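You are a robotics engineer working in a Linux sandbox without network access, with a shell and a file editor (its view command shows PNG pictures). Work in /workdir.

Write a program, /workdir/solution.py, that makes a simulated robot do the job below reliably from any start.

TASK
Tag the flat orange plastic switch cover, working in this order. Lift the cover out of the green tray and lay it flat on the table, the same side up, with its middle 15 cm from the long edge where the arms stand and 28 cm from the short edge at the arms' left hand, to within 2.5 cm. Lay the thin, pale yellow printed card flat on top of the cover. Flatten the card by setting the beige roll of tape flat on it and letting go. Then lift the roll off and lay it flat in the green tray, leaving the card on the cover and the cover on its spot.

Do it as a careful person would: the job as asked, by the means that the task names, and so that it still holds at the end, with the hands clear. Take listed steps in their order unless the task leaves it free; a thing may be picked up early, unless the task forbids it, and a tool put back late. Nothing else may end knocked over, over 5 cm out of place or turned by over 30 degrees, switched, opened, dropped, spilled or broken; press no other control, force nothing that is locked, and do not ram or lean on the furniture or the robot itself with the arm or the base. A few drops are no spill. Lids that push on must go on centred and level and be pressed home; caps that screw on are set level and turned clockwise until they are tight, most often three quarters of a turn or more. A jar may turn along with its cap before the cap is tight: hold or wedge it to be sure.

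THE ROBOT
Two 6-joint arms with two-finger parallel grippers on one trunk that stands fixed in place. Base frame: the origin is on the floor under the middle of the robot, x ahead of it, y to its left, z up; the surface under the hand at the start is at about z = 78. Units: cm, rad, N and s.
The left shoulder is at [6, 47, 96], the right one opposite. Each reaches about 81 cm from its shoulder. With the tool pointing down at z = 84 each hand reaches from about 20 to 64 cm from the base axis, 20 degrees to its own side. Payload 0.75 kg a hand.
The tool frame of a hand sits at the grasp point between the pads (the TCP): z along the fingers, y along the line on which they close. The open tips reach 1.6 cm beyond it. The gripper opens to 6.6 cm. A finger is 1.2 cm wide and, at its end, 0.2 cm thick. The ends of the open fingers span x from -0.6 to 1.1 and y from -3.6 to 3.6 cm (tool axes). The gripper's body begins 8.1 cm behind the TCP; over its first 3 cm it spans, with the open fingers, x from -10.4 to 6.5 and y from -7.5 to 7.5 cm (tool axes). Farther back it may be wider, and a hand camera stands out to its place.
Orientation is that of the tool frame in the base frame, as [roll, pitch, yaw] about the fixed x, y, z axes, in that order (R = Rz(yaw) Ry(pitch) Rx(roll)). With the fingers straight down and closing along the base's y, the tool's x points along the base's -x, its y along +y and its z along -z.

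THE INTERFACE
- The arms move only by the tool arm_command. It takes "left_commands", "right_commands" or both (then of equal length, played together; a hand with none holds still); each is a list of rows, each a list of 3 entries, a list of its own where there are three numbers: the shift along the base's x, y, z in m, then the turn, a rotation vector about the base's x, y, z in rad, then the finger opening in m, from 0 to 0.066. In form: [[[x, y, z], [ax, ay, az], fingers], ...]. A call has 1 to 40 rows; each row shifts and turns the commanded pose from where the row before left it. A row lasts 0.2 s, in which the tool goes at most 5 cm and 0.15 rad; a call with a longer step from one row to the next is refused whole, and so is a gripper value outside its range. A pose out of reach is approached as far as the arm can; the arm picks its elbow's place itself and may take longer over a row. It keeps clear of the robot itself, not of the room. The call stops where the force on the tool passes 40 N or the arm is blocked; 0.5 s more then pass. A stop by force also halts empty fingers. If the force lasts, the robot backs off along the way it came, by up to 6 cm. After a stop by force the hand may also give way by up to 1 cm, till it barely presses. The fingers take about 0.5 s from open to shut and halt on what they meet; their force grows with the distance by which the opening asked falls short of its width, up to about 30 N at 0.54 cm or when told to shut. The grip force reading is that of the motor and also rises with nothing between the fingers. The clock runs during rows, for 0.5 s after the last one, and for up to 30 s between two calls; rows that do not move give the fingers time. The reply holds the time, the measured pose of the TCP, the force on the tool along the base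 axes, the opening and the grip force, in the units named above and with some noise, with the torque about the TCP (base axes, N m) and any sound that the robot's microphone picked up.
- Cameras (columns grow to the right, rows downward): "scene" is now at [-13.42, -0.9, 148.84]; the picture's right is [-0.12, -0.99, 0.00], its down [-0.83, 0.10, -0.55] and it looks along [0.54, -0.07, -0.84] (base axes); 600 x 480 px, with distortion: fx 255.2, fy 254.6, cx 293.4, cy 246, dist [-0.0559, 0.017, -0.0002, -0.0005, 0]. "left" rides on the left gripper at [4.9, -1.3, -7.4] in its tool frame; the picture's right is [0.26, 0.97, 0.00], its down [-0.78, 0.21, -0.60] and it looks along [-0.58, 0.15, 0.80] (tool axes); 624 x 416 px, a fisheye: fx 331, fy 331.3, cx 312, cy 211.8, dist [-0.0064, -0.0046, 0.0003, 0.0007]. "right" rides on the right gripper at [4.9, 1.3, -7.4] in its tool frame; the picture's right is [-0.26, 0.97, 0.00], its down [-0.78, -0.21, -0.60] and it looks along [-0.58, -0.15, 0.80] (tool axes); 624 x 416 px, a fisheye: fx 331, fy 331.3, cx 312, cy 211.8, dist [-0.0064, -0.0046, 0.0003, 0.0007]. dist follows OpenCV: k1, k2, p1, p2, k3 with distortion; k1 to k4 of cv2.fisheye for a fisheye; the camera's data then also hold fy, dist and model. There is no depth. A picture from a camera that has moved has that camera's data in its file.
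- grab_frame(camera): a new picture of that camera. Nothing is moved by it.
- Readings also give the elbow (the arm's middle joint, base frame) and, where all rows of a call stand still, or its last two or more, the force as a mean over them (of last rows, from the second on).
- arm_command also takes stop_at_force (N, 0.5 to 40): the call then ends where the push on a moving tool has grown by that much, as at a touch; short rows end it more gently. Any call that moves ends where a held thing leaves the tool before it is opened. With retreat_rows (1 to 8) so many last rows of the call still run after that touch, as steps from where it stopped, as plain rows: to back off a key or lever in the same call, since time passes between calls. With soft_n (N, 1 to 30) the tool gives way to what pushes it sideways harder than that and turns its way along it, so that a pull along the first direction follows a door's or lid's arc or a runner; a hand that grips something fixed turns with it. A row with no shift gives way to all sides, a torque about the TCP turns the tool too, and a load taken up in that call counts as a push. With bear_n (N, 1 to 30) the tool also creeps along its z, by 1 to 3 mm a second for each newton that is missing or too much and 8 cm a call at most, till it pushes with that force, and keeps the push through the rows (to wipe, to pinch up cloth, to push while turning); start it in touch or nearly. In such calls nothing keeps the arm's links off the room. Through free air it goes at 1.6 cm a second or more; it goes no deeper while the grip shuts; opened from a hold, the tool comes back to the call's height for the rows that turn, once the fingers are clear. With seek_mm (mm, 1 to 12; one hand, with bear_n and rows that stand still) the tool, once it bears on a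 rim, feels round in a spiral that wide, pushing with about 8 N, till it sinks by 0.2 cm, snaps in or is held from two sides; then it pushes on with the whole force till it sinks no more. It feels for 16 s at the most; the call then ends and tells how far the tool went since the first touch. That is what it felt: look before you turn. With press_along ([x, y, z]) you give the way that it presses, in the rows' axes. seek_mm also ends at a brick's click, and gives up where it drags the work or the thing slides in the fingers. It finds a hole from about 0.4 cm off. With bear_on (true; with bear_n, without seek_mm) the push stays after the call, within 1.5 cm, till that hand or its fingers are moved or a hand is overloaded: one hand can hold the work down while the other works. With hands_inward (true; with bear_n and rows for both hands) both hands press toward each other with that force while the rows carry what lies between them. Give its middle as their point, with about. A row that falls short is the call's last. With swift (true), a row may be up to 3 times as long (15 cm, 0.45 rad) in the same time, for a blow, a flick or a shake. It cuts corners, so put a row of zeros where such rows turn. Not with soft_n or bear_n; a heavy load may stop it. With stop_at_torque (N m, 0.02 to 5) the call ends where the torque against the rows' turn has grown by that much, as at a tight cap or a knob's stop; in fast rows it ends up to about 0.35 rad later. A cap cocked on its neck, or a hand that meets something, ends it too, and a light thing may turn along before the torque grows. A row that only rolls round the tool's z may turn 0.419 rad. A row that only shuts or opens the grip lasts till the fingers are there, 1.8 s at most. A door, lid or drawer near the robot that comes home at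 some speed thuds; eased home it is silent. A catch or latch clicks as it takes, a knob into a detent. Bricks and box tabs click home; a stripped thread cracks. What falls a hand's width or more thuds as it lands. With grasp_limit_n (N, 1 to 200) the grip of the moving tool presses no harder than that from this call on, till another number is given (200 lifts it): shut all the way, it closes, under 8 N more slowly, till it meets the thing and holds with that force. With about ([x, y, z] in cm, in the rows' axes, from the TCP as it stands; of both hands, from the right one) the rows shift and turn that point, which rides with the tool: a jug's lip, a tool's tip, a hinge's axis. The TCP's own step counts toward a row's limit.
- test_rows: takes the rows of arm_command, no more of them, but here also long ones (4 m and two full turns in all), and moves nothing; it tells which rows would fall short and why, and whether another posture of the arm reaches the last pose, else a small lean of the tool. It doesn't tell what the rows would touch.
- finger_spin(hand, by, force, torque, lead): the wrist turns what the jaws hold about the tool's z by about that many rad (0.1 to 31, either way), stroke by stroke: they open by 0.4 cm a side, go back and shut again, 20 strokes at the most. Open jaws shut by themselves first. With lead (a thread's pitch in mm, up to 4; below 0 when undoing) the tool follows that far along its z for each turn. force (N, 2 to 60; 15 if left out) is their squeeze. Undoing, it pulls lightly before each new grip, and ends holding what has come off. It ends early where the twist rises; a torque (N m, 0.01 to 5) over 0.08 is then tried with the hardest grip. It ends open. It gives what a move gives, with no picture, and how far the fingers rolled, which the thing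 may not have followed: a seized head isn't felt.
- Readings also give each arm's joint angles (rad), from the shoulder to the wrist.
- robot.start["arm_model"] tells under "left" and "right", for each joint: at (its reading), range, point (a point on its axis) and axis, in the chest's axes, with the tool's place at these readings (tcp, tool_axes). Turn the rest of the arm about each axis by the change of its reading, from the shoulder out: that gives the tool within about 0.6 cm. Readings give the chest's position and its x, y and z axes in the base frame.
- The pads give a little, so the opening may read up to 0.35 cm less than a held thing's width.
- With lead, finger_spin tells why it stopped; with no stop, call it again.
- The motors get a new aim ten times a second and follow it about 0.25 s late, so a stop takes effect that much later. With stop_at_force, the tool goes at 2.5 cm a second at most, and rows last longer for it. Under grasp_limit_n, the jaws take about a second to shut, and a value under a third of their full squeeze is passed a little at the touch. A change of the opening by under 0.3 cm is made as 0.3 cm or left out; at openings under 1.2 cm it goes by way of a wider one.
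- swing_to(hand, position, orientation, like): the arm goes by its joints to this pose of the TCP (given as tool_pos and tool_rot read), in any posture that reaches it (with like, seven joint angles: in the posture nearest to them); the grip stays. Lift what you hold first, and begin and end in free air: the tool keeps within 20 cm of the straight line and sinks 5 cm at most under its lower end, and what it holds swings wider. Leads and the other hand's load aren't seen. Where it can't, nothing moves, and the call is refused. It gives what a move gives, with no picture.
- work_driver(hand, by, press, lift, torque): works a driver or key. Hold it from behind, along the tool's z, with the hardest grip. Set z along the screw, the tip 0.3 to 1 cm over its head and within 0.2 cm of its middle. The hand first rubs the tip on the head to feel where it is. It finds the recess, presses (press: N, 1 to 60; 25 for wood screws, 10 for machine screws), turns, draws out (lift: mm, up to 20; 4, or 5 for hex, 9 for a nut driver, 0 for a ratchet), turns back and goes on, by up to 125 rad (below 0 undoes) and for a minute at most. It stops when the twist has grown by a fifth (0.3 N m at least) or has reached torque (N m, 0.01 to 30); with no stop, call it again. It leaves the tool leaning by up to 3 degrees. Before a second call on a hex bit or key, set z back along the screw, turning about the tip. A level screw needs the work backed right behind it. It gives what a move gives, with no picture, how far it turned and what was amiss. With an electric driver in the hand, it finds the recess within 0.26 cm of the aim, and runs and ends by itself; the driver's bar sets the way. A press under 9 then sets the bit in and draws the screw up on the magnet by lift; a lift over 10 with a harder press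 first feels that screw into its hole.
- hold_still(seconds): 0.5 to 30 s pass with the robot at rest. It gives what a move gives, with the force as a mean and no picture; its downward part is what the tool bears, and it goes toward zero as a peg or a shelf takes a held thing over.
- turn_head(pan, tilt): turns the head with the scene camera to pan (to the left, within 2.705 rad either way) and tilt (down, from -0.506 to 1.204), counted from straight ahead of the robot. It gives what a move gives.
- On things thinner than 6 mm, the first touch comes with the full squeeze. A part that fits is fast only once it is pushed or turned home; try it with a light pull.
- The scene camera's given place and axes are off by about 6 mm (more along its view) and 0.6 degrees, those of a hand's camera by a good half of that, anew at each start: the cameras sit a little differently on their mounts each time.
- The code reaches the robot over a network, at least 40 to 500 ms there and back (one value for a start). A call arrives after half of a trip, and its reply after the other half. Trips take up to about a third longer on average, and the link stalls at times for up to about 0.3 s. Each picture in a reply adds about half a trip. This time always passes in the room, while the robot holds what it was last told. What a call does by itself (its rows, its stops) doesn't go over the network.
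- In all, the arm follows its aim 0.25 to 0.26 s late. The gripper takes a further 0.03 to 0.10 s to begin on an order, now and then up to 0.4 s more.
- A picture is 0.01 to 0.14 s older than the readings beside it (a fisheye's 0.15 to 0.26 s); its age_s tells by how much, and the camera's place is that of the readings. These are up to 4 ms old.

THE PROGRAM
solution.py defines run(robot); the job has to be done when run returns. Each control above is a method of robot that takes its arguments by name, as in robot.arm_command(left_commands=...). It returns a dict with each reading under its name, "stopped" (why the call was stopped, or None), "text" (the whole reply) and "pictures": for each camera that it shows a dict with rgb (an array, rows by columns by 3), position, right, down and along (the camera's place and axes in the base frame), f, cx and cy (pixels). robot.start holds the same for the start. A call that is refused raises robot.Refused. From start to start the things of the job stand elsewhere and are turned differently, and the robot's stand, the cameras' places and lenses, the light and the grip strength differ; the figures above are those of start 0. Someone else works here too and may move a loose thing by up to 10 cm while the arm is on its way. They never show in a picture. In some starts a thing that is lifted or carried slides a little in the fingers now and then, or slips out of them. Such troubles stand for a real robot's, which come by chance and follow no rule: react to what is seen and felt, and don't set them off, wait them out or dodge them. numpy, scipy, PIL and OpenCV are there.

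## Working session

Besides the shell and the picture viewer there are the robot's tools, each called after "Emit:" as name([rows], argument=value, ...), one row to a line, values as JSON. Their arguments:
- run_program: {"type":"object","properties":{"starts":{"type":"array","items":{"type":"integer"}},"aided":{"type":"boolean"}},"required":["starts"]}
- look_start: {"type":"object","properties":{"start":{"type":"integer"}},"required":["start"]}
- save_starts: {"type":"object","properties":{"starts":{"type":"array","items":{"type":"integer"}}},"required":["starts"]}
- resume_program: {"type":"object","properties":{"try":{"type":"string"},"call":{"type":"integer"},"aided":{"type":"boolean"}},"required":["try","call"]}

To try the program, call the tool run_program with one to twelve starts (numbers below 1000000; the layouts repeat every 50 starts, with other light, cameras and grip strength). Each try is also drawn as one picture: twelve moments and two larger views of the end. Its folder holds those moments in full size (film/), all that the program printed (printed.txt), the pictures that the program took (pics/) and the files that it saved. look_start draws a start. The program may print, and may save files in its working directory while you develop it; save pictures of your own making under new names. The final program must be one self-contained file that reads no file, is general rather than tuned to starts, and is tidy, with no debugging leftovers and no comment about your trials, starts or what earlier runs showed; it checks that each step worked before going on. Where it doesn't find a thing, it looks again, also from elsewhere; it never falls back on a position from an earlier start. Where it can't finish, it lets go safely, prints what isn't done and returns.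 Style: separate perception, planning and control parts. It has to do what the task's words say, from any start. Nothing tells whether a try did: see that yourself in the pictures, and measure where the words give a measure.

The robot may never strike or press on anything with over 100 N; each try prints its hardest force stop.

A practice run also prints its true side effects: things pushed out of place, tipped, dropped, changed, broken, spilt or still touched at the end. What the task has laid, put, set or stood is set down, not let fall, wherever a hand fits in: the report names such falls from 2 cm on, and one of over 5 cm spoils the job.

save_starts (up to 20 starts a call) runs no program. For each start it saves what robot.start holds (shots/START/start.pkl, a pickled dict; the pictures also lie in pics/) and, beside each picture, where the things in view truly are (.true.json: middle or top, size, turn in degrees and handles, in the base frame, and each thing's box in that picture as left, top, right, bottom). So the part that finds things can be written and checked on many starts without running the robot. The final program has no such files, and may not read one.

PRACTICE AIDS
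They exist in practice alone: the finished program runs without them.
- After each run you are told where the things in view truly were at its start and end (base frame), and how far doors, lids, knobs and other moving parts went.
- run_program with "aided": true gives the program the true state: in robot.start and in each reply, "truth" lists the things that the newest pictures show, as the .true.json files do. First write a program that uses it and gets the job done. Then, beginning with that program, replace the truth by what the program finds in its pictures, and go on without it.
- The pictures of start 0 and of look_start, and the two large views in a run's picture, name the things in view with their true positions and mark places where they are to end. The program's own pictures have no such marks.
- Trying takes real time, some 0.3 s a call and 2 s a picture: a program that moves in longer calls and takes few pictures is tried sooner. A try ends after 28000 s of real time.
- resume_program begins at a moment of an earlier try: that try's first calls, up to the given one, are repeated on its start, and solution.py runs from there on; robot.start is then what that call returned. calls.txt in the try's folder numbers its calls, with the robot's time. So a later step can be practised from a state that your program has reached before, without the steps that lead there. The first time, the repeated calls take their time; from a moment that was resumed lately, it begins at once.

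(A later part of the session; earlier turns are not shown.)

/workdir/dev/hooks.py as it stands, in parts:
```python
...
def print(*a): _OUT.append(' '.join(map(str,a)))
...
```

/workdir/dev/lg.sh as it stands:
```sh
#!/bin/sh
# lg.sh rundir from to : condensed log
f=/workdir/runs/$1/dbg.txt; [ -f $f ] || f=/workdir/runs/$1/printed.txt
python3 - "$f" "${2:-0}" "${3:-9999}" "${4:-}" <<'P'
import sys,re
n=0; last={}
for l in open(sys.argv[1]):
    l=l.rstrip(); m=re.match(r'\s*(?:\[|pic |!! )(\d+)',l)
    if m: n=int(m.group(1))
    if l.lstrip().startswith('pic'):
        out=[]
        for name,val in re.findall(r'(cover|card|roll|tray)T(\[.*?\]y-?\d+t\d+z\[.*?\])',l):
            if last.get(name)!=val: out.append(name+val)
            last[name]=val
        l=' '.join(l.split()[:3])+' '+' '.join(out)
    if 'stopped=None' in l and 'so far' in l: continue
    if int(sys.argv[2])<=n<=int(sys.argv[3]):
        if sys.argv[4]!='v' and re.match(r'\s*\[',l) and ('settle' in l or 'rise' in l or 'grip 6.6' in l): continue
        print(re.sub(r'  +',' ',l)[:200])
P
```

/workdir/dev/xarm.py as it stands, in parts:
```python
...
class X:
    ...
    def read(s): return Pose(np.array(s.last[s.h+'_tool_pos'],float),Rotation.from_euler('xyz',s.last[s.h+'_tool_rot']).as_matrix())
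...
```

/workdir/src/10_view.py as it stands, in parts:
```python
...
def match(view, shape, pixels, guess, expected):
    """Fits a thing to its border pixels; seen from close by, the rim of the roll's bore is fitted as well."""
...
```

```bash
cd /workdir && cat > /tmp/ih2.py <<'E'
import glob,re,numpy as np
for d in sorted(glob.glob('/workdir/runs/0[234][0-9]_*')):
    try: L=open(d+'/dbg.txt').read().split('\n')
    except: continue
    leg=''; held=False; tot=np.zeros(3); hist=[]
    def flush(end):
        global hist
        if hist and np.abs(np.array([h for h in hist if h is not None] or [[0,0,0]])).sum(0)[2]>0.55:
            print(d[-12:],leg,[None if h is None else round(h[2],1) for h in hist],end[:60])
        hist=[]
    for i,l in enumerate(L):
        if l.startswith('LEG'): leg=' '.join(l.split()[1:4]); held=False
        if 'grip 0.0' in l: held=True
        if held and ('touch_down' in l or l.startswith(('Setback','Support'))): held=False; flush('down' if 'touch_down' in l else l)
        m=re.match(r'\s*inspect (?:roll|cover) rel (.*)',l)
        if m and held and ' scene ' not in L[i-1] and leg.split()[:1]==l.split()[1:2]:
            mm=re.match(r'\[(.*?)\]\[(.*?)\] vis(\S+) m(\S+) odd(\S+)',m.group(1))
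            hist.append(list(map(float,mm.group(1).split())) if mm else None)
E
python3 /tmp/ih2.py; grep -h "isn't in the" runs/0[34]*/dbg.txt | sort | uniq -c; cat src/20_kin.py | sed -n 1,80p
```

```text
/021_start13 roll right tilt42lo [-0.3, -1.9, 0.0, 0.0, -0.0, 0.0] down
/023_start15 roll right tilt10lo [None, None, -0.4, 0.5] down
/025_start13 roll right tilt35lo [0.0, -0.0, -0.4, 0.4] down
/026_start24 roll right tilt10lo [None, -1.9, 0.0, -0.0] down
/026_start28 cover right tilt20lo [0.1, -0.6, -0.0, -0.0] down
/026_start28 cover right tilt20lo [-0.7, 0.0, -0.0, -0.0] down
/027_start57 cover right tilt10hi [-0.4, -0.2, 0.0, -0.0] down
/027_start57 roll left tilt20lo [-0.8, None, None, None] down
/027_start58 roll left tilt20lo [-0.1, -2.3, -0.0, 0.1] down
/027_start61 cover right tilt20lo [0.0, -0.8, 0.0, -0.0] down
/028_start51 cover right tilt10hi [-1.1, -0.1] Setback: the right arm was stopped: stopped in row 7 (right 
/029_start65 cover right tilt0hi [0.0, -0.1, -0.4, -0.6] down
/029_start69 cover right tilt10hi [0.0, -0.7, 0.0, 0.0] down
033_start102 roll left tilt20lo [0.0, -1.4, -0.0, -0.1] down
033_start102 roll left tilt20lo [0.0, -0.5, 0.5, -0.1] down
034_start102 roll left tilt20lo [None, -1.6, 0.0, 0.0, -0.0, 0.1] down
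034_start102 cover left tilt28lo [-0.0, -0.0, -0.0, -1.0] down
038_start102 roll right tilt10lo [-3.1, 0.1, -0.3, 0.2, 0.0] down
039_start112 cover right tilt20lo [0.1, -0.3, -0.3, -0.0] down
040_start121 cover right tilt20lo [-0.6, 0.0, -0.7, -0.0, 0.0] down
040_start124 cover right tilt0lo [0.0, -0.4, -0.0, -0.3] down
040_start125 cover right tilt28lo [-0.2, -1.0, 0.0, -0.0, -0.0] down
040_start128 roll left tilt20lo [-3.9, -0.0, -0.0, 0.0] down
043_start129 cover right tilt20lo [0.1, -0.0, -0.5, 0.0, -0.0] down
043_start157 cover right tilt20lo [0.1, -0.0, -0.0, -0.6] down
043_start157 roll left tilt20lo [-3.6, -0.1] Setback: the left arm was stopped: stopped in row 8 (left ha
043_start158 cover right tilt28lo [0.1, -0.6, 0.0, 0.0] down
# ======================================================================================================
# Planning
# ======================================================================================================

class Kinematics:
    """An arm with a base turn, shoulder, elbow and a three-joint wrist, built from the robot's own model."""

    def __init__(self, start, side):
        model = start["arm_model"][side]
        points = np.array(model["point"], float)
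        self.shoulder = points[1] + start["chest position"]
        self.signs = np.array([1.0, 0, 0, 1, 0, 1]) * (np.sign(model["axis"][0][2]) - 1) + 1
        self.upper = np.linalg.norm(points[3] - points[1])
        self.fore = np.linalg.norm(points[5] - points[3])
        self.hand = np.linalg.norm(model["tcp"] - points[5])
        self.crank = np.arccos((points[3] - points[1])[2] / self.upper) - model["at"][1]
        self.limits = np.delete(np.array(model["range"], float), 2, axis=0)

    def chain(self, joints):
        """Elbow, wrist and tool pose."""
        q = joints * self.signs
        elbow = self.shoulder + self.upper * (about_z(q[0]) @ about_y(q[1] + self.crank))[:, 2]
        forearm = about_z(q[0]) @ about_y(q[1] + q[2])
        wrist = elbow + self.fore * forearm[:, 2]
        axes = forearm @ about_z(q[3]) @ about_y(q[4]) @ about_z(q[5])
        return elbow, wrist, Pose(wrist + self.hand * axes[:, 2], axes)

    def forward(self, joints):
        return self.chain(joints)[2]

    def posture(self, pose, wrist):
        """The joint angles that give a tool pose with the elbow up and the wrist bent down (+1) or up (-1); or None."""
        reach = pose.position - self.hand * pose.axes[:, 2] - self.shoulder
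        distance = np.linalg.norm(reach)
        cosine = (distance ** 2 - self.upper ** 2 - self.fore ** 2) / (2 * self.upper * self.fore)
        if abs(cosine) > 1.0:
            return None
        bend, base = np.arccos(cosine), np.arctan2(reach[1], reach[0])
        lean = np.arccos(reach[2] / distance) - np.arctan2(self.fore * np.sin(bend), self.upper + self.fore * cosine)
        m = wrist * (about_z(base) @ about_y(lean + bend)).T @ pose.axes
        joints = self.signs * [base, lean - self.crank, bend + self.crank, np.arctan2(m[1, 2], m[0, 2]),
                               wrist * np.arccos(np.clip(wrist * m[2, 2], -1, 1)), np.arctan2(m[2, 1], -m[2, 0])]
        return joints if np.all((joints > self.limits[:, 0]) & (joints < self.limits[:, 1])) else None

    def room(self, joints):
        """How far the joints are from their ends and from awkward postures (weighted rad)."""
        ends = np.minimum(joints - self.limits[:, 0], self.limits[:, 1] - joints) * [1, 1, 1, 0.3, 0.5, 0.3]
        stretched_elbow = max(0.5 * (joints[2] - 0.7), 0.05 * (joints[2] - 0.45))
        folded_elbow = 2.62 - joints[2]         # beyond this the arm meets the robot's body
        straight_wrist = 0.5 * (abs(joints[4]) - 0.2)
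        return min(ends.min(), stretched_elbow, folded_elbow, straight_wrist)


def tool_axes(azimuth, tilt, roll=0.0):
    """A tool that points down, leans by tilt with its tips toward azimuth, and is rolled about its own axis.

    With no roll the fingers close level and the hand's camera is on the lower side.
    """
    return about_z(azimuth) @ about_y(np.pi - tilt) @ about_z(roll)


def at_finger(point, axes, back=0.0):
    """The tool pose that puts the spot between the fingers, so far back from their tips, at a point."""
    return Pose(np.asarray(point, float) - axes @ [np.mean(FINGER_X), 0.0, TIP - back], axes)


def at_height(pose, z):
    return pose.raised(z - pose.position[2])


def viewpoint(axes, point, distance=10.0):
    """The tool pose from which the hand's camera has a good view of a point."""
    return Pose(point - axes @ [-2.5, 0.0, distance], axes)
```

```bash
cd /workdir && dev/lg.sh 043_start157 30 135 | cut -c1-190
```

```text
pic 30 scene cover[45.5, -2.8, 78.9]y89t0z[78.0, 79.8]
SURVEY corner [29.5 25.96 78. ]y0 tray[ 15.07 -51.72 0. ]y0 cover[ 15.52 -27.85 0. ]y89 card[33.68 -7.44 0. ]y61 roll[ 15.89 -10.78 0. ]y-4
STEP move_card
PINCH None
DRAG 9.6 (array([-0.02, 3.95, 0. ]), np.float64(22.0))
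DRAG 9.6 (array([-0.02, 3.95, 0. ]), np.float64(22.0))
 [32 t50] l at[57.7 21.63 85.17] w6.60 swing_to err[-0.07 0.28 -1.17][ 0.7 1.6 -0.1] q [ 0.46 0.67 1.32 0.01 0.8 -0.01]
pic 33 left 
 locate card exp [63.21 18.66 78. ]y62 -> [63.62 18.52 78. ]y62 lean[ 2.3 -2. 2. ] rise0.02 vis0.88 m1.00 odd0.7
pic 34 scene 
 inspect card rel None vis0.46 m1.00 odd0.0
 [35 t53] l at[62.26 17.14 83.72] w0.00 slide err[-0.2 0.05 -0.43][0.2 0.2 0. ]
 [36 t54] l at[62.45 16.89 81.22] w0.00 slide err[-0.01 -0.2 0.07][-0.4 -0.4 0. ]
 [38 t58] l at[62.54 16.84 79.9 ] w0.00 touch_down F [-2.76, 1.11, 7.78]
pic 39 left card[63.7, 17.4, 78.0]y-119t0z[78.0, 78.0]
 overlap 0.9
 [43 t64] l at[62.59 20.86 79.92] w0.00 rub [-0.02 3.95 0. ]
pic 44 left card[63.7, 21.5, 78.0]y-120t0z[78.0, 78.0]
 overlap 0.31
 overlap 0.89
pic 48 scene card[63.7, 21.5, 78.0]y-119t0z[78.0, 78.0]
SURVEY corner [29.5 25.96 78. ]y0 tray[ 15.07 -51.72 0. ]y-0 cover[ 15.52 -27.85 0. ]y89 card[33.83 -3.46 0. ]y60 roll[ 15.89 -10.79 0. ]y-3
STEP move_card
PINCH az-42 dip8 grip[5.36 3.56 0. ] cost8.0
DRAG 9.2 (array([-3.83, -0.06, 0. ]), np.float64(22.0))
 [52 t81] l at[49.75 32.04 86.37] w6.55 swing_to err[-1.82 -0.06 1.32][0.9 1.5 3.1] q [ 0.09 0.54 2.33 -0.65 -1.18 1.74]
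pic 53 left 
 locate card exp [63.34 22.64 78. ]y60 -> [65.17 24.08 78. ]y60 lean[-2.6 2.9 -5.7] rise0.15 vis0.97 m1.00 odd0.9
pic 54 scene 
 inspect card rel [-0. 0. 0.][-0. -0. 0.1] vis1.00 m0.97 odd0.1
pic 56 left 
 locate card exp [65.17 24.08 78. ]y60 -> [63.72 25.9 78. ]y60 lean[-3.4 1.7 -5.7] rise-0.44 vis0.91 m0.91 odd1.3
 [61 t91] l at[63.74 32.07 79.91] w1.40 take_card err[ 0. -0.03 0.01][-0.2 0.2 0.1]
 [62 t93] l at[63.78 32.07 79.93] w0.00 grip 0.0 13.6
LAY az5 dip27-38 r8.0 card[45.14 -1.83 79.8 ]y108 cover[45.14 -1.83 78. ]y89 cost4.8
 [63 t100] l at[41.49 -2.39 91.08] w0.00 carry_card err[ 0.56 0.31 -0.31][ 2.6 -0.5 -0.2]
pic 64 scene 
 inspect card rel [0.01 0.01 0. ][-0. -0. 0.4] vis1.00 m1.00 odd0.1
Setback: the card has stayed on the table
 [65 t103] l at[41.26 -2.31 83.17] w0.00 let_go err[-0.23 0.08 0.09][ 0. -0.1 0.2]
 [66 t104] l at[41.28 -2.35 83.06] w2.50 grip 2.5 0.0
pic 71 scene 
SURVEY corner [29.5 25.96 78. ]y0 tray[ 15.07 -51.72 0. ]y-0 cover[ 15.52 -27.85 0. ]y-91 card[33.83 -3.46 0. ]y60 roll[ 15.88 -10.79 0. ]y-2
STEP move_card
PINCH az-58 dip8 grip[5.73 3.48 0. ] cost8.1
DRAG 9.1 (array([-3.83, -0.06, 0. ]), np.float64(22.0))
 [73 t121] l at[51.67 33.17 85.11] w6.55 swing_to err[-1.05 0.03 0.06][0.1 1.5 1.3] q [-0.07 0.67 2.08 -1.15 -1.24 1.96]
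pic 74 left 
 locate card exp [63.34 22.64 78. ]y60 -> [65.36 23.77 78. ]y60 lean[-1. 4.6 -6. ] rise-0.14 vis1.00 m1.00 odd1.0
pic 75 scene 
 inspect card rel [0. 0.01 0. ][-0. -0. 0.2] vis1.00 m0.97 odd0.1
pic 77 left 
 locate card exp [65.36 23.77 78. ]y60 -> [65.49 24.08 78. ]y60 lean[-1.7 3.9 -6.2] rise-0.03 vis1.00 m0.96 odd0.5
 [81 t130] l at[65.67 30.42 80.3 ] w1.40 take_card err[0.1 0. 0. ][-0. 0.1 0.3]
 [82 t131] l at[65.69 30.42 80.27] w0.00 grip 0.0 17.9
LAY az-15 dip27-38 r10.3 card[44.94 -1.78 79.8 ]y103 cover[45.14 -1.83 78. ]y-91 cost5.0
 [83 t138] l at[41.13 -0.91 91.47] w0.00 carry_card err[0.44 0.24 0.08][ 2.5 -0.9 -0.2]
pic 84 scene card[44.2, -6.2, 88.9]y-79t34z[85.0, 92.7]
 inspect card rel None nofit
pic 85 left card[44.2, -6.2, 88.9]y-79t34z[85.1, 92.7]
 locate cover exp [45.14 -1.83 78. ]y-91 -> [46.84 -1.79 78. ]y-91 lean[-1.7 -5.3 0.5] rise0.75 vis0.88 m1.00 odd1.4
LAY az-12 dip27-38 r9.9 card[46.84 -1.79 79.8 ]y105 cover[46.84 -1.79 78. ]y-91 cost5.1
 [86 t140] l at[42.88 2.17 87.32] w0.00 lay_card err[-0.11 -0.46 0.56][-1. -0.3 -0.5]
 [88 t144] l at[42.24 3.16 81.66] w0.95 lay_card err[-0.08 0.38 -0.18][0.4 0.5 0.4]
 [89 t146] l at[43.96 2.55 82.16] w6.58 lay_card err[ 0.06 0.12 -0.17][-0.1 -0.1 0.2]
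 [90 t148] l at[41.32 3.39 82.08] w6.58 lay_card err[ 0.29 0.2 -0.08][0.3 0.2 0.4]
 [91 t150] l at[39.34 3.69 88.19] w6.58 lay_card err[-0.02 -0.11 0.11][ 0.2 -0.3 0.1]
pic 94 scene cover[45.4, -2.6, 78.9]y88t0z[78.0, 79.8] card[46.9, -2.7, 79.8]y-74t0z[79.8, 79.9]
SURVEY corner [29.5 25.96 78. ]y0 tray[ 15.07 -51.72 0. ]y0 cover[ 15.8 -27.44 0. ]y-92 card[ 16.93 -27.66 1.8 ]y-74 roll[ 15.88 -10.79 0. ]y-3
STEP flatten_card
LEG roll left tilt20lo [45.43 15.23 78. ]y-17 -> [45.98 -1.53 79.8 ]y-15
 [98 t164] l at[40.36 17.08 89.35] w6.58 swing_to err[ 0.44 0.13 -1.99][ 1.5 2.4 -0.1] q [ 0.78 0.28 1.8 -0.21 0.81 0.6 ]
pic 99 left 
 locate roll exp [45.43 15.23 78. ]y-17 -> [45.82 15.23 78. ]y-17 lean[ 0.2 -3.7 0. ] rise0.28 vis0.95 m1.00 odd1.0
pic 100 scene 
 inspect roll rel [-0.04 0. -0. ][ 0. -0. 0.] vis0.50 m1.00 odd0.0
 [101 t168] l at[44.73 20.34 88.02] w4.40 pick err[-0.39 0.02 -0.11][0. 0.2 0.1]
pic 105 left 
 locate roll exp [45.82 15.23 78. ]y-17 -> [45.97 15.2 78. ]y-17 lean[ 1.4 -3.1 -0. ] rise0.17 vis0.64 m0.82 odd1.3
 [106 t175] l at[47.64 19.33 81.04] w4.40 pick err[-0.12 -0.18 0.08][-0.3 -0.6 -0.4]
 [107 t176] l at[47.74 19.33 81.05] w2.00 grip 0.0 21.1
 !! 108 arm_command stopped=stopped in row 5 (left hand): the held thing left the tool; the commanded pose is now the measured one [('stopped in row 5 (left hand)', 'the held thing left the 
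Setback: the left arm was stopped: stopped in row 5 (left hand): the held thing left the tool; the commanded pose is now the measured one
 [109 t180] l at[47.93 19.25 85.94] w2.50 grip 2.5 0.1
pic 113 scene roll[46.0, 14.9, 80.4]y36t0z[78.0, 82.8]
SURVEY corner [29.23 25.95 78. ]y0 tray[ 15.22 -51.75 0. ]y-0 cover[ 16. -27.47 0. ]y-92 card[ 17.13 -27.7 1.8 ]y-74 roll[ 16.26 -10.19 0. ]y5
STEP flatten_card
LEG roll left tilt20lo [45.56 15.87 78. ]y-85 -> [45.98 -1.52 79.8 ]y-90
 [115 t191] l at[44.84 21.8 90.43] w6.60 swing_to err[-0.21 0.19 -0.91][-0.1 1.3 0.1] q [ 0.44 0.35 1.67 0.37 0.99 -1.22]
pic 116 left 
 locate roll exp [45.56 15.87 78. ]y-85 -> [46.14 14.94 78. ]y-85 lean[ 3.5 -1.2 0. ] rise-0.45 vis0.96 m0.94 odd1.2
pic 117 scene 
 inspect roll rel [ 0.01 -0. 0. ][ 0. -0. -0.] vis1.00 m1.00 odd0.0
 [118 t195] l at[41.35 16.89 88.13] w4.40 pick err[0.04 0.18 0.01][0.1 0.2 0.2]
pic 120 left 
 locate roll exp [46.14 14.94 78. ]y-85 -> [46.46 15.23 78. ]y-85 lean[ 3.3 -1.5 0. ] rise-0.46 vis0.79 m0.87 odd0.3
 [121 t199] l at[41.63 14.58 80.78] w4.40 pick err[-0.23 0.18 -0.17][-0. 0. -0.]
 [122 t201] l at[41.7 14.49 80.78] w1.80 grip 0.0 20.9
 [123 t202] l at[41.7 14.4 84.82] w1.52 carry err[ 0. -0.09 -0.26][ 0. 0.8 -0.3]
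pic 124 left roll[45.4, 14.4, 80.7]y28t3z[78.0, 83.5]
 inspect roll rel [ 0.49 -0.45 -3.64][-0.8 -3.4 -0. ] vis0.66 m0.84 odd0.8
 [125 t207] l at[42.03 14.17 88.81] w1.52 carry err[ 0.33 -0.23 0.15][-0.4 -0.4 -0. ]
pic 126 left roll[45.9, 14.1, 84.7]y28t3z[81.9, 87.4]
 inspect roll rel [ 0.01 0.01 -0.07][0.3 0.3 0. ] vis0.66 m0.88 odd0.1
 !! 127 arm_command stopped=stopped in row 8 (left hand): the held thing left the tool; the commanded pose is now the measured one [('stopped in row 8 (left hand)', 'the held thing left the 
Setback: the left arm was stopped: stopped in row 8 (left hand): the held thing left the tool; the commanded pose is now the measured one
 [128 t214] l at[42.6 3.16 90.26] w2.50 grip 2.5 0.1
pic 132 scene cover[45.1, -4.9, 78.9]y98t0z[78.0, 79.8] card[47.4, -5.9, 79.9]y-61t3z[79.5, 80.2] roll[45.4, 2.9, 81.6]y26t14z[77.5, 85.8]
SURVEY corner [29.5 25.96 78. ]y0 tray[ 15.07 -51.72 0. ]y0 cover[ 15.23 -29.73 0. ]y-81 card[ 17.54 -31.1 1.8 ]y-61 roll[ 14.86 -22.33 1.8 ]y-8
STEP clear_roll
LEG roll left tilt20lo [44.45 3.69 79.8 ]y-53 -> [63.53 19.1 78. ]y-60
LEG roll left tilt10lo [44.45 3.69 79.8 ]y7 -> [57.53 19.08 78. ]y15
LEG roll left tilt28lo [44.45 3.69 79.8 ]y7 -> [63.56 12.1 78. ]y0
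LEG roll left tilt10lo [44.45 3.69 79.8 ]y-38 -> [36.53 18.99 78. ]y-45
LEG roll left tilt42lo [44.45 3.69 79.8 ]y7 -> [63.59 5.1 78. ]y-15
LEG roll left tilt20lo [44.45 3.69 79.8 ]y-53 -> [57.56 12.08 78. ]y-60
LEG roll None
LEG roll left tilt10lo [44.45 3.69 79.8 ]y-68 -> [36.56 11.99 78. ]y-60
DRAG 13.4 (array([ 0.34, 27.61, 0. ]), np.float64(32.0))
LEG roll left tilt20lo [44.45 3.69 79.8 ]y-53 -> [63.53 19.1 78. ]y-60
 [134 t242] l at[41.08 8.48 91.88] w6.58 swing_to err[ 0.09 0.17 -1.26][0.5 1.1 0.2] q [ 0.82 0.41 1.51 0.05 0.9 -0.13]
pic 135 left 
 locate roll exp [44.45 3.69 79.8 ]y-53 -> None nofit
 locate roll exp [44.45 3.69 79.8 ]y-53 -> [44.75 2.51 79.49]y-53t15.7 lean[0. 0. 0.] rise0.34 vis0.95 m1.00 odd0.9
```

```bash
cd /workdir && dev/lg.sh 043_start158 100 260 | cut -c1-190 | grep -v "^LEG roll.*None" | head -120
```

```text
pic 102 scene card[50.8, 2.2, 79.8]y-176t0z[79.8, 79.8] roll[50.5, 1.8, 82.2]y171t0z[79.8, 84.6]
SURVEY corner [35.68 30.28 78. ]y-1 tray[ 15.19 -60.11 0. ]y1 cover[ 14.88 -28.23 0. ]y45 card[ 15.64 -27.68 1.8 ]y5 roll[ 15.09 -28.07 1.8 ]y2
STEP stow_roll
LEG roll right tilt28lo [50.41 2.02 79.8 ]y76 -> [ 50.09 -30.02 78.8 ]y75
 [104 t179] r at[49.27 -5.18 90.43] w6.60 swing_to err[ 0.52 -0.5 -1.83][-0.8 1.2 -0.6] q [ 0.67 0.69 1.12 0.35 0.98 -0.78]
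pic 105 right 
 locate roll exp [50.41 2.02 79.8 ]y76 -> [50.69 1.51 79.8 ]y76 lean[-1.6 -1.3 0. ] rise0.12 vis0.94 m0.88 odd0.5
pic 106 scene 
 inspect roll rel [0.18 0.03 0. ][ 0. -0. 0.] vis0.85 m0.88 odd0.0
 [107 t183] r at[45.73 -0.07 89.84] w4.44 pick err[ 0.22 -0.01 0.18][ 0. -0.4 0.2]
pic 109 right 
 locate roll exp [50.69 1.51 79.8 ]y76 -> [50.65 1.56 79.8 ]y76 lean[-0.2 -1.5 -0. ] rise-0.05 vis0.74 m0.76 odd1.5
 [110 t187] r at[45.95 3.2 83.55] w4.44 pick err[-0.28 0.14 -0.16][-0.1 0.3 -0.1]
 [111 t188] r at[46.05 3.26 83.74] w4.44 pick err[-0.18 0.2 0.03][-0.1 0.1 0. ]
 [112 t190] r at[46.1 3.27 83.76] w1.87 grip 0.0 32.7
 [113 t191] r at[46.19 3.43 86.59] w1.87 carry err[ 0.09 0.16 -1.17][-0.7 0.8 0.1]
pic 114 right card[50.8, 2.2, 79.8]y-176t0z[79.8, 79.9] roll[50.2, 2.4, 85.1]y177t0z[82.6, 87.6]
 inspect roll rel [0.36 0.35 0.08][-0.7 -0.6 -0. ] vis0.53 m0.76 odd0.1
 [115 t196] r at[46.21 3.38 87.81] w1.87 carry err[ 0.02 -0.05 0.08][0. 0. 0.]
pic 116 right roll[50.2, 2.4, 86.3]y177t0z[83.9, 88.8]
 inspect roll rel [ 0.01 0.03 -0.01][-0. 0.1 0. ] vis0.52 m0.74 odd0.0
 !! 117 arm_command stopped=stopped in row 8 (right hand): the held thing left the tool; the commanded pose is now the measured one [('stopped in row 8 (right hand)', 'the held thing left th
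Setback: the right arm was stopped: stopped in row 8 (right hand): the held thing left the tool; the commanded pose is now the measured one
 [118 t203] r at[46.41 -8.19 90.82] w2.50 grip 2.5 0.1
pic 122 scene cover[49.8, 2.1, 78.9]y44t0z[78.0, 79.8] card[51.5, 3.1, 80.2]y174t6z[79.4, 81.0] roll[44.0, -1.6, 81.6]y-124t14z[77.5, 85.8]
SURVEY corner [35.58 30.07 78. ]y-1 tray[ 15.16 -59.94 0. ]y0 cover[ 14.91 -27.98 0. ]y46 card[ 17.54 -26.52 1.8 ]y-4 roll[ 8.44 -31.29 1.8 ]y-4
STEP clear_roll
LEG roll left tilt28lo [43.68 -1.31 79.8 ]y-50 -> [69.5 22.7 78. ]y-45
LEG roll left tilt20lo [43.68 -1.31 79.8 ]y-65 -> [63.5 22.76 78. ]y-60
LEG roll left tilt10lo [43.68 -1.31 79.8 ]y-110 -> [42.5 22.99 78. ]y-105
LEG roll left tilt42lo [43.68 -1.31 79.8 ]y-5 -> [69.42 15.7 78. ]y-15
DRAG 12.3 (array([ 0.73, 25.22, 0. ]), np.float64(22.0))
LEG roll left tilt28lo [43.68 -1.31 79.8 ]y-50 -> [69.5 22.7 78. ]y-45
 [124 t245] l at[39.59 4.35 90.84] w6.58 swing_to err[ 0.35 0.38 -1.42][1.4 1. 0.3] q [ 0.91 0.43 1.55 -0.03 0.7 0.06]
pic 125 left 
 locate roll exp [43.68 -1.31 79.8 ]y-50 -> None nofit
 locate roll exp [43.68 -1.31 79.8 ]y-50 -> [44.66 -2.27 79.77]y-50t18.8 lean[0. 0. 0.] rise0.16 vis0.81 m1.00 odd1.0
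pic 126 scene 
 inspect roll rel [0.07 0. 0. ][ 0. -0. -0.] vis0.69 m0.98 odd0.0
LEG roll left tilt35lo [44.66 -2.27 79.77]y-5t18.8 -> [69.5 22.7 78. ]y0
 [128 t253] l at[33.56 -2.62 88.26] w6.58 swing_to err[-0.19 0.08 -0.16][ 1.6 -1.2 -0.4] q [ 1.35 0.76 1.28 -1.04 1.17 1.68]
pic 129 left 
 locate roll exp [44.66 -2.27 79.77]y-5t18.8 -> [43.85 -4.02 79.55]y-5t16.5 lean[0. 0. 0.] rise-0.62 vis0.88 m1.00 odd0.5
pic 130 scene 
 inspect roll rel None nofit
 [131 t256] l at[37.96 0.02 88.31] w4.39 pick err[-0.22 -0.1 0. ][-0.1 0.2 0.1]
pic 134 left 
 locate roll exp [43.85 -4.02 79.55]y-5t16.5 -> [43.63 -3.5 79.57]y-5t16.6 lean[0. 0. 0.] rise-0.35 vis0.63 m0.95 odd0.2
pic 136 left 
 locate roll exp [43.63 -3.5 79.57]y-5t16.6 -> [43.49 -3.44 79.55]y-5t16.4 lean[0. 0. 0.] rise-0.25 vis0.63 m0.93 odd0.1
 [137 t265] l at[42.87 0.76 84.22] w4.39 pick err[-0.25 -0.02 0.25][ 0. -0.3 -0.2]
 [138 t266] l at[43.22 0.79 83.89] w4.39 pick err[ 0.1 0.01 -0.08][-0. 0.2 -0.2]
 [139 t267] l at[43.29 0.73 83.84] w1.82 grip 0.0 33.5
 !! 140 arm_command stopped=stopped in row 5 (left hand): the held thing left the tool; the commanded pose is now the measured one [('stopped in row 5 (left hand)', 'the held thing left the 
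Setback: the left arm was stopped: stopped in row 5 (left hand): the held thing left the tool; the commanded pose is now the measured one
 [141 t271] l at[43.34 0.75 87.35] w2.50 grip 2.5 0.1
pic 145 scene cover[49.9, 2.1, 78.9]y44t0z[78.0, 79.8] card[51.5, 3.1, 80.2]y175t6z[79.4, 81.0] roll[43.9, -1.1, 81.7]y-122t14z[77.4, 85.9]
SURVEY corner [35.58 30.18 78. ]y-1 tray[ 15.29 -60.01 0. ]y1 cover[ 14.91 -27.98 0. ]y46 card[ 17.61 -26.54 1.8 ]y-3 roll[ 8.45 -30.91 1.8 ]y-4
STEP clear_roll
LEG roll left tilt35lo [43.63 -0.84 79.8 ]y-5 -> [69.49 22.74 78. ]y0
LEG roll left tilt20lo [43.63 -0.84 79.8 ]y-5 -> [63.49 22.82 78. ]y0
LEG roll left tilt10lo [43.63 -0.84 79.8 ]y-5 -> [42.49 23.09 78. ]y-15
LEG roll left tilt42lo [43.63 -0.84 79.8 ]y-20 -> [69.39 15.74 78. ]y-45
DRAG 12.4 (array([ 0.33, 25.24, 0. ]), np.float64(22.0))
LEG roll left tilt35lo [43.63 -0.84 79.8 ]y-5 -> [69.49 22.74 78. ]y0
 [147 t313] l at[36.08 0.35 90.57] w6.60 swing_to err[ 0.21 0.54 -0.79][1.2 0.1 0.3] q [ 1.19 0.59 1.34 -0.65 1.03 1.39]
pic 148 left 
 locate roll exp [43.63 -0.84 79.8 ]y-5 -> None nofit
 locate roll exp [43.63 -0.84 79.8 ]y-5 -> [44.36 -2.95 79.65]y-5t17.5 lean[0. 0. 0.] rise-0.51 vis0.80 m0.96 odd1.1
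pic 149 scene 
 inspect roll rel None nofit
LEG roll left tilt35lo [44.36 -2.95 79.65]y-35t17.5 -> [69.49 22.74 78. ]y-30
 [151 t319] l at[34.9 0.73 89.23] w6.60 swing_to err[0.08 0.01 0.1 ][-0. 0.7 -0.3] q [ 1.21 0.47 1.71 -1.12 0.65 1.35]
pic 152 left 
 locate roll exp [44.36 -2.95 79.65]y-35t17.5 -> [43.09 -3.28 79.51]y-35t15.9 lean[0. 0. 0.] rise-0.37 vis0.90 m0.99 odd0.4
pic 153 scene 
 inspect roll rel None nofit
 [154 t322] l at[35.03 -5.52 86.59] w4.39 pick err[-0.16 0.17 -0.51][ 0. -0.1 0.2]
pic 159 left 
 locate roll exp [43.09 -3.28 79.51]y-35t15.9 -> [43.72 -3.06 79.56]y-35t16.5 lean[0. 0. 0.] rise-0.47 vis0.80 m0.99 odd0.0
pic 161 left 
 locate roll exp [43.72 -3.06 79.56]y-35t16.5 -> [43.69 -2.99 79.55]y-35t16.4 lean[0. 0. 0.] rise-0.39 vis0.73 m0.98 odd0.1
 [162 t331] l at[40.4 -7.21 82.24] w4.39 pick err[ 0.01 0.06 -0.18][-0.5 0.2 -0.2]
 [163 t333] l at[40.44 -7.26 82.22] w2.11 grip 0.0 33.1
 [164 t334] l at[40.48 -7.23 85.68] w2.11 carry err[ 0.04 0.03 -0.57][0.7 0.4 0.4]
pic 165 left card[51.5, 3.1, 79.8]y175t0z[79.8, 79.9] roll[43.7, -1.6, 85.0]y-124t14z[80.9, 89.1]
 inspect roll rel [-0.05 -0.25 -0.02][ 1.3 -0.2 0. ] vis0.42 m0.83 odd0.2
 [166 t340] l at[49.04 0.69 88.85] w2.11 carry err[-0.04 -0.31 0.48][-1.3 -0.2 0.1]
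pic 167 left roll[51.8, 6.2, 87.7]y-123t8z[84.3, 91.1]
 inspect roll rel [-0. -0.01 0. ][-0.2 0.1 -0. ] vis0.43 m0.86 odd0.0
 [168 t345] l at[57.05 8.4 87.82] w2.11 carry err[ 0. -0.06 -0.03][-0.1 0.1 0.2]
pic 169 left roll[59.4, 13.5, 86.4]y-123t2z[83.7, 89.1]
 inspect roll rel [-0.01 0.03 -0.01][ 0.3 -0.1 0. ] vis0.42 m0.93 odd0.0
 [170 t349] l at[65.18 16.17 85.89] w2.11 carry err[ 0.12 -0.04 0.02][-0.5 0.4 0.2]
pic 171 left roll[67.1, 20.8, 84.3]y-122t4z[81.4, 87.2]
 inspect roll rel [ 0.07 -0. -0.01][ 0.2 0.1 -0. ] vis0.43 m0.89 odd0.0
 [172 t353] l at[67.61 18.84 85.8 ] w2.11 carry err[-0.07 -0.02 -0.1 ][-0.2 0.1 -0.1]
pic 173 left roll[69.5, 23.4, 84.2]y-123t5z[81.2, 87.3]
 inspect roll rel [-0.04 -0.04 0.04][ 0. -0.1 0. ] vis0.42 m0.88 odd0.0
pic 174 scene roll[69.5, 23.4, 84.3]y-123t5z[81.2, 87.3]
 inspect roll rel None nofit
 [177 t361] l at[67.85 18.93 82.11] w2.09 touch_down F [3.59, -1.71, 6.13]
 [178 t363] l at[67.79 18.93 81.89] w4.39 grip 4.4 0.1
 [179 t365] l at[64.31 20.96 87.35] w4.39 put err[-0.1 -0.17 -0.26][-0. 0.4 0. ]
pic 182 scene roll[69.9, 23.7, 80.4]y-124t0z[78.0, 82.8]
SURVEY corner [35.59 30.4 78. ]y-1 tray[ 15.41 -60.2 0. ]y1 cover[ 15. -27.77 0. ]y44 card[ 16.43 -26.79 1.8 ]y-3 roll[34.59 -5.78 0. ]y0
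STEP stow_roll
LEG roll left tilt35lo [70.09 24.09 78. ]y-45 -> [ 43.59 -10. 78. ]y-75
 [184 t376] l at[64.51 30.04 88.59] w6.60 swing_to err[-0.11 0.4 -0.97][-0.3 1.3 -0.2] q [ 0.17 0.68 1.25 0.51 0.78 -0.9 ]
pic 185 left 
 locate roll exp [70.09 24.09 78. ]y-45 -> [69.45 23.22 78. ]y-45 lean[-3.8 2.5 0. ] rise0.18 vis0.97 m1.00 odd1.1
pic 186 scene 
 inspect roll rel [ 0.02 0.01 -0. ][ 0. -0. -0.] vis0.88 m0.99 odd0.0
 [187 t378] l at[63.55 22.42 87.37] w4.39 pick err[-0.09 -0.07 -0.19][ 0.2 -0.5 -0.2]
pic 189 left 
 locate roll exp [69.45 23.22 78. ]y-45 -> [69.62 23. 78. ]y-45 lean[-3. 3.2 0. ] rise-0.11 vis0.78 m0.98 odd1.7
 [190 t382] l at[66.51 19.63 81.88] w4.39 pick err[-0.06 0.16 -0.07][0.1 0.5 0. ]
 [191 t383] l at[66.58 19.58 81.93] w2.04 grip 0.0 32.9
 [192 t385] l at[66.36 19.55 84.98] w1.99 carry err[-0.22 -0.03 -0.95][0.4 1. 0.1]
pic 193 left roll[69.6, 23.4, 83.4]y-125t1z[80.8, 85.9]
```

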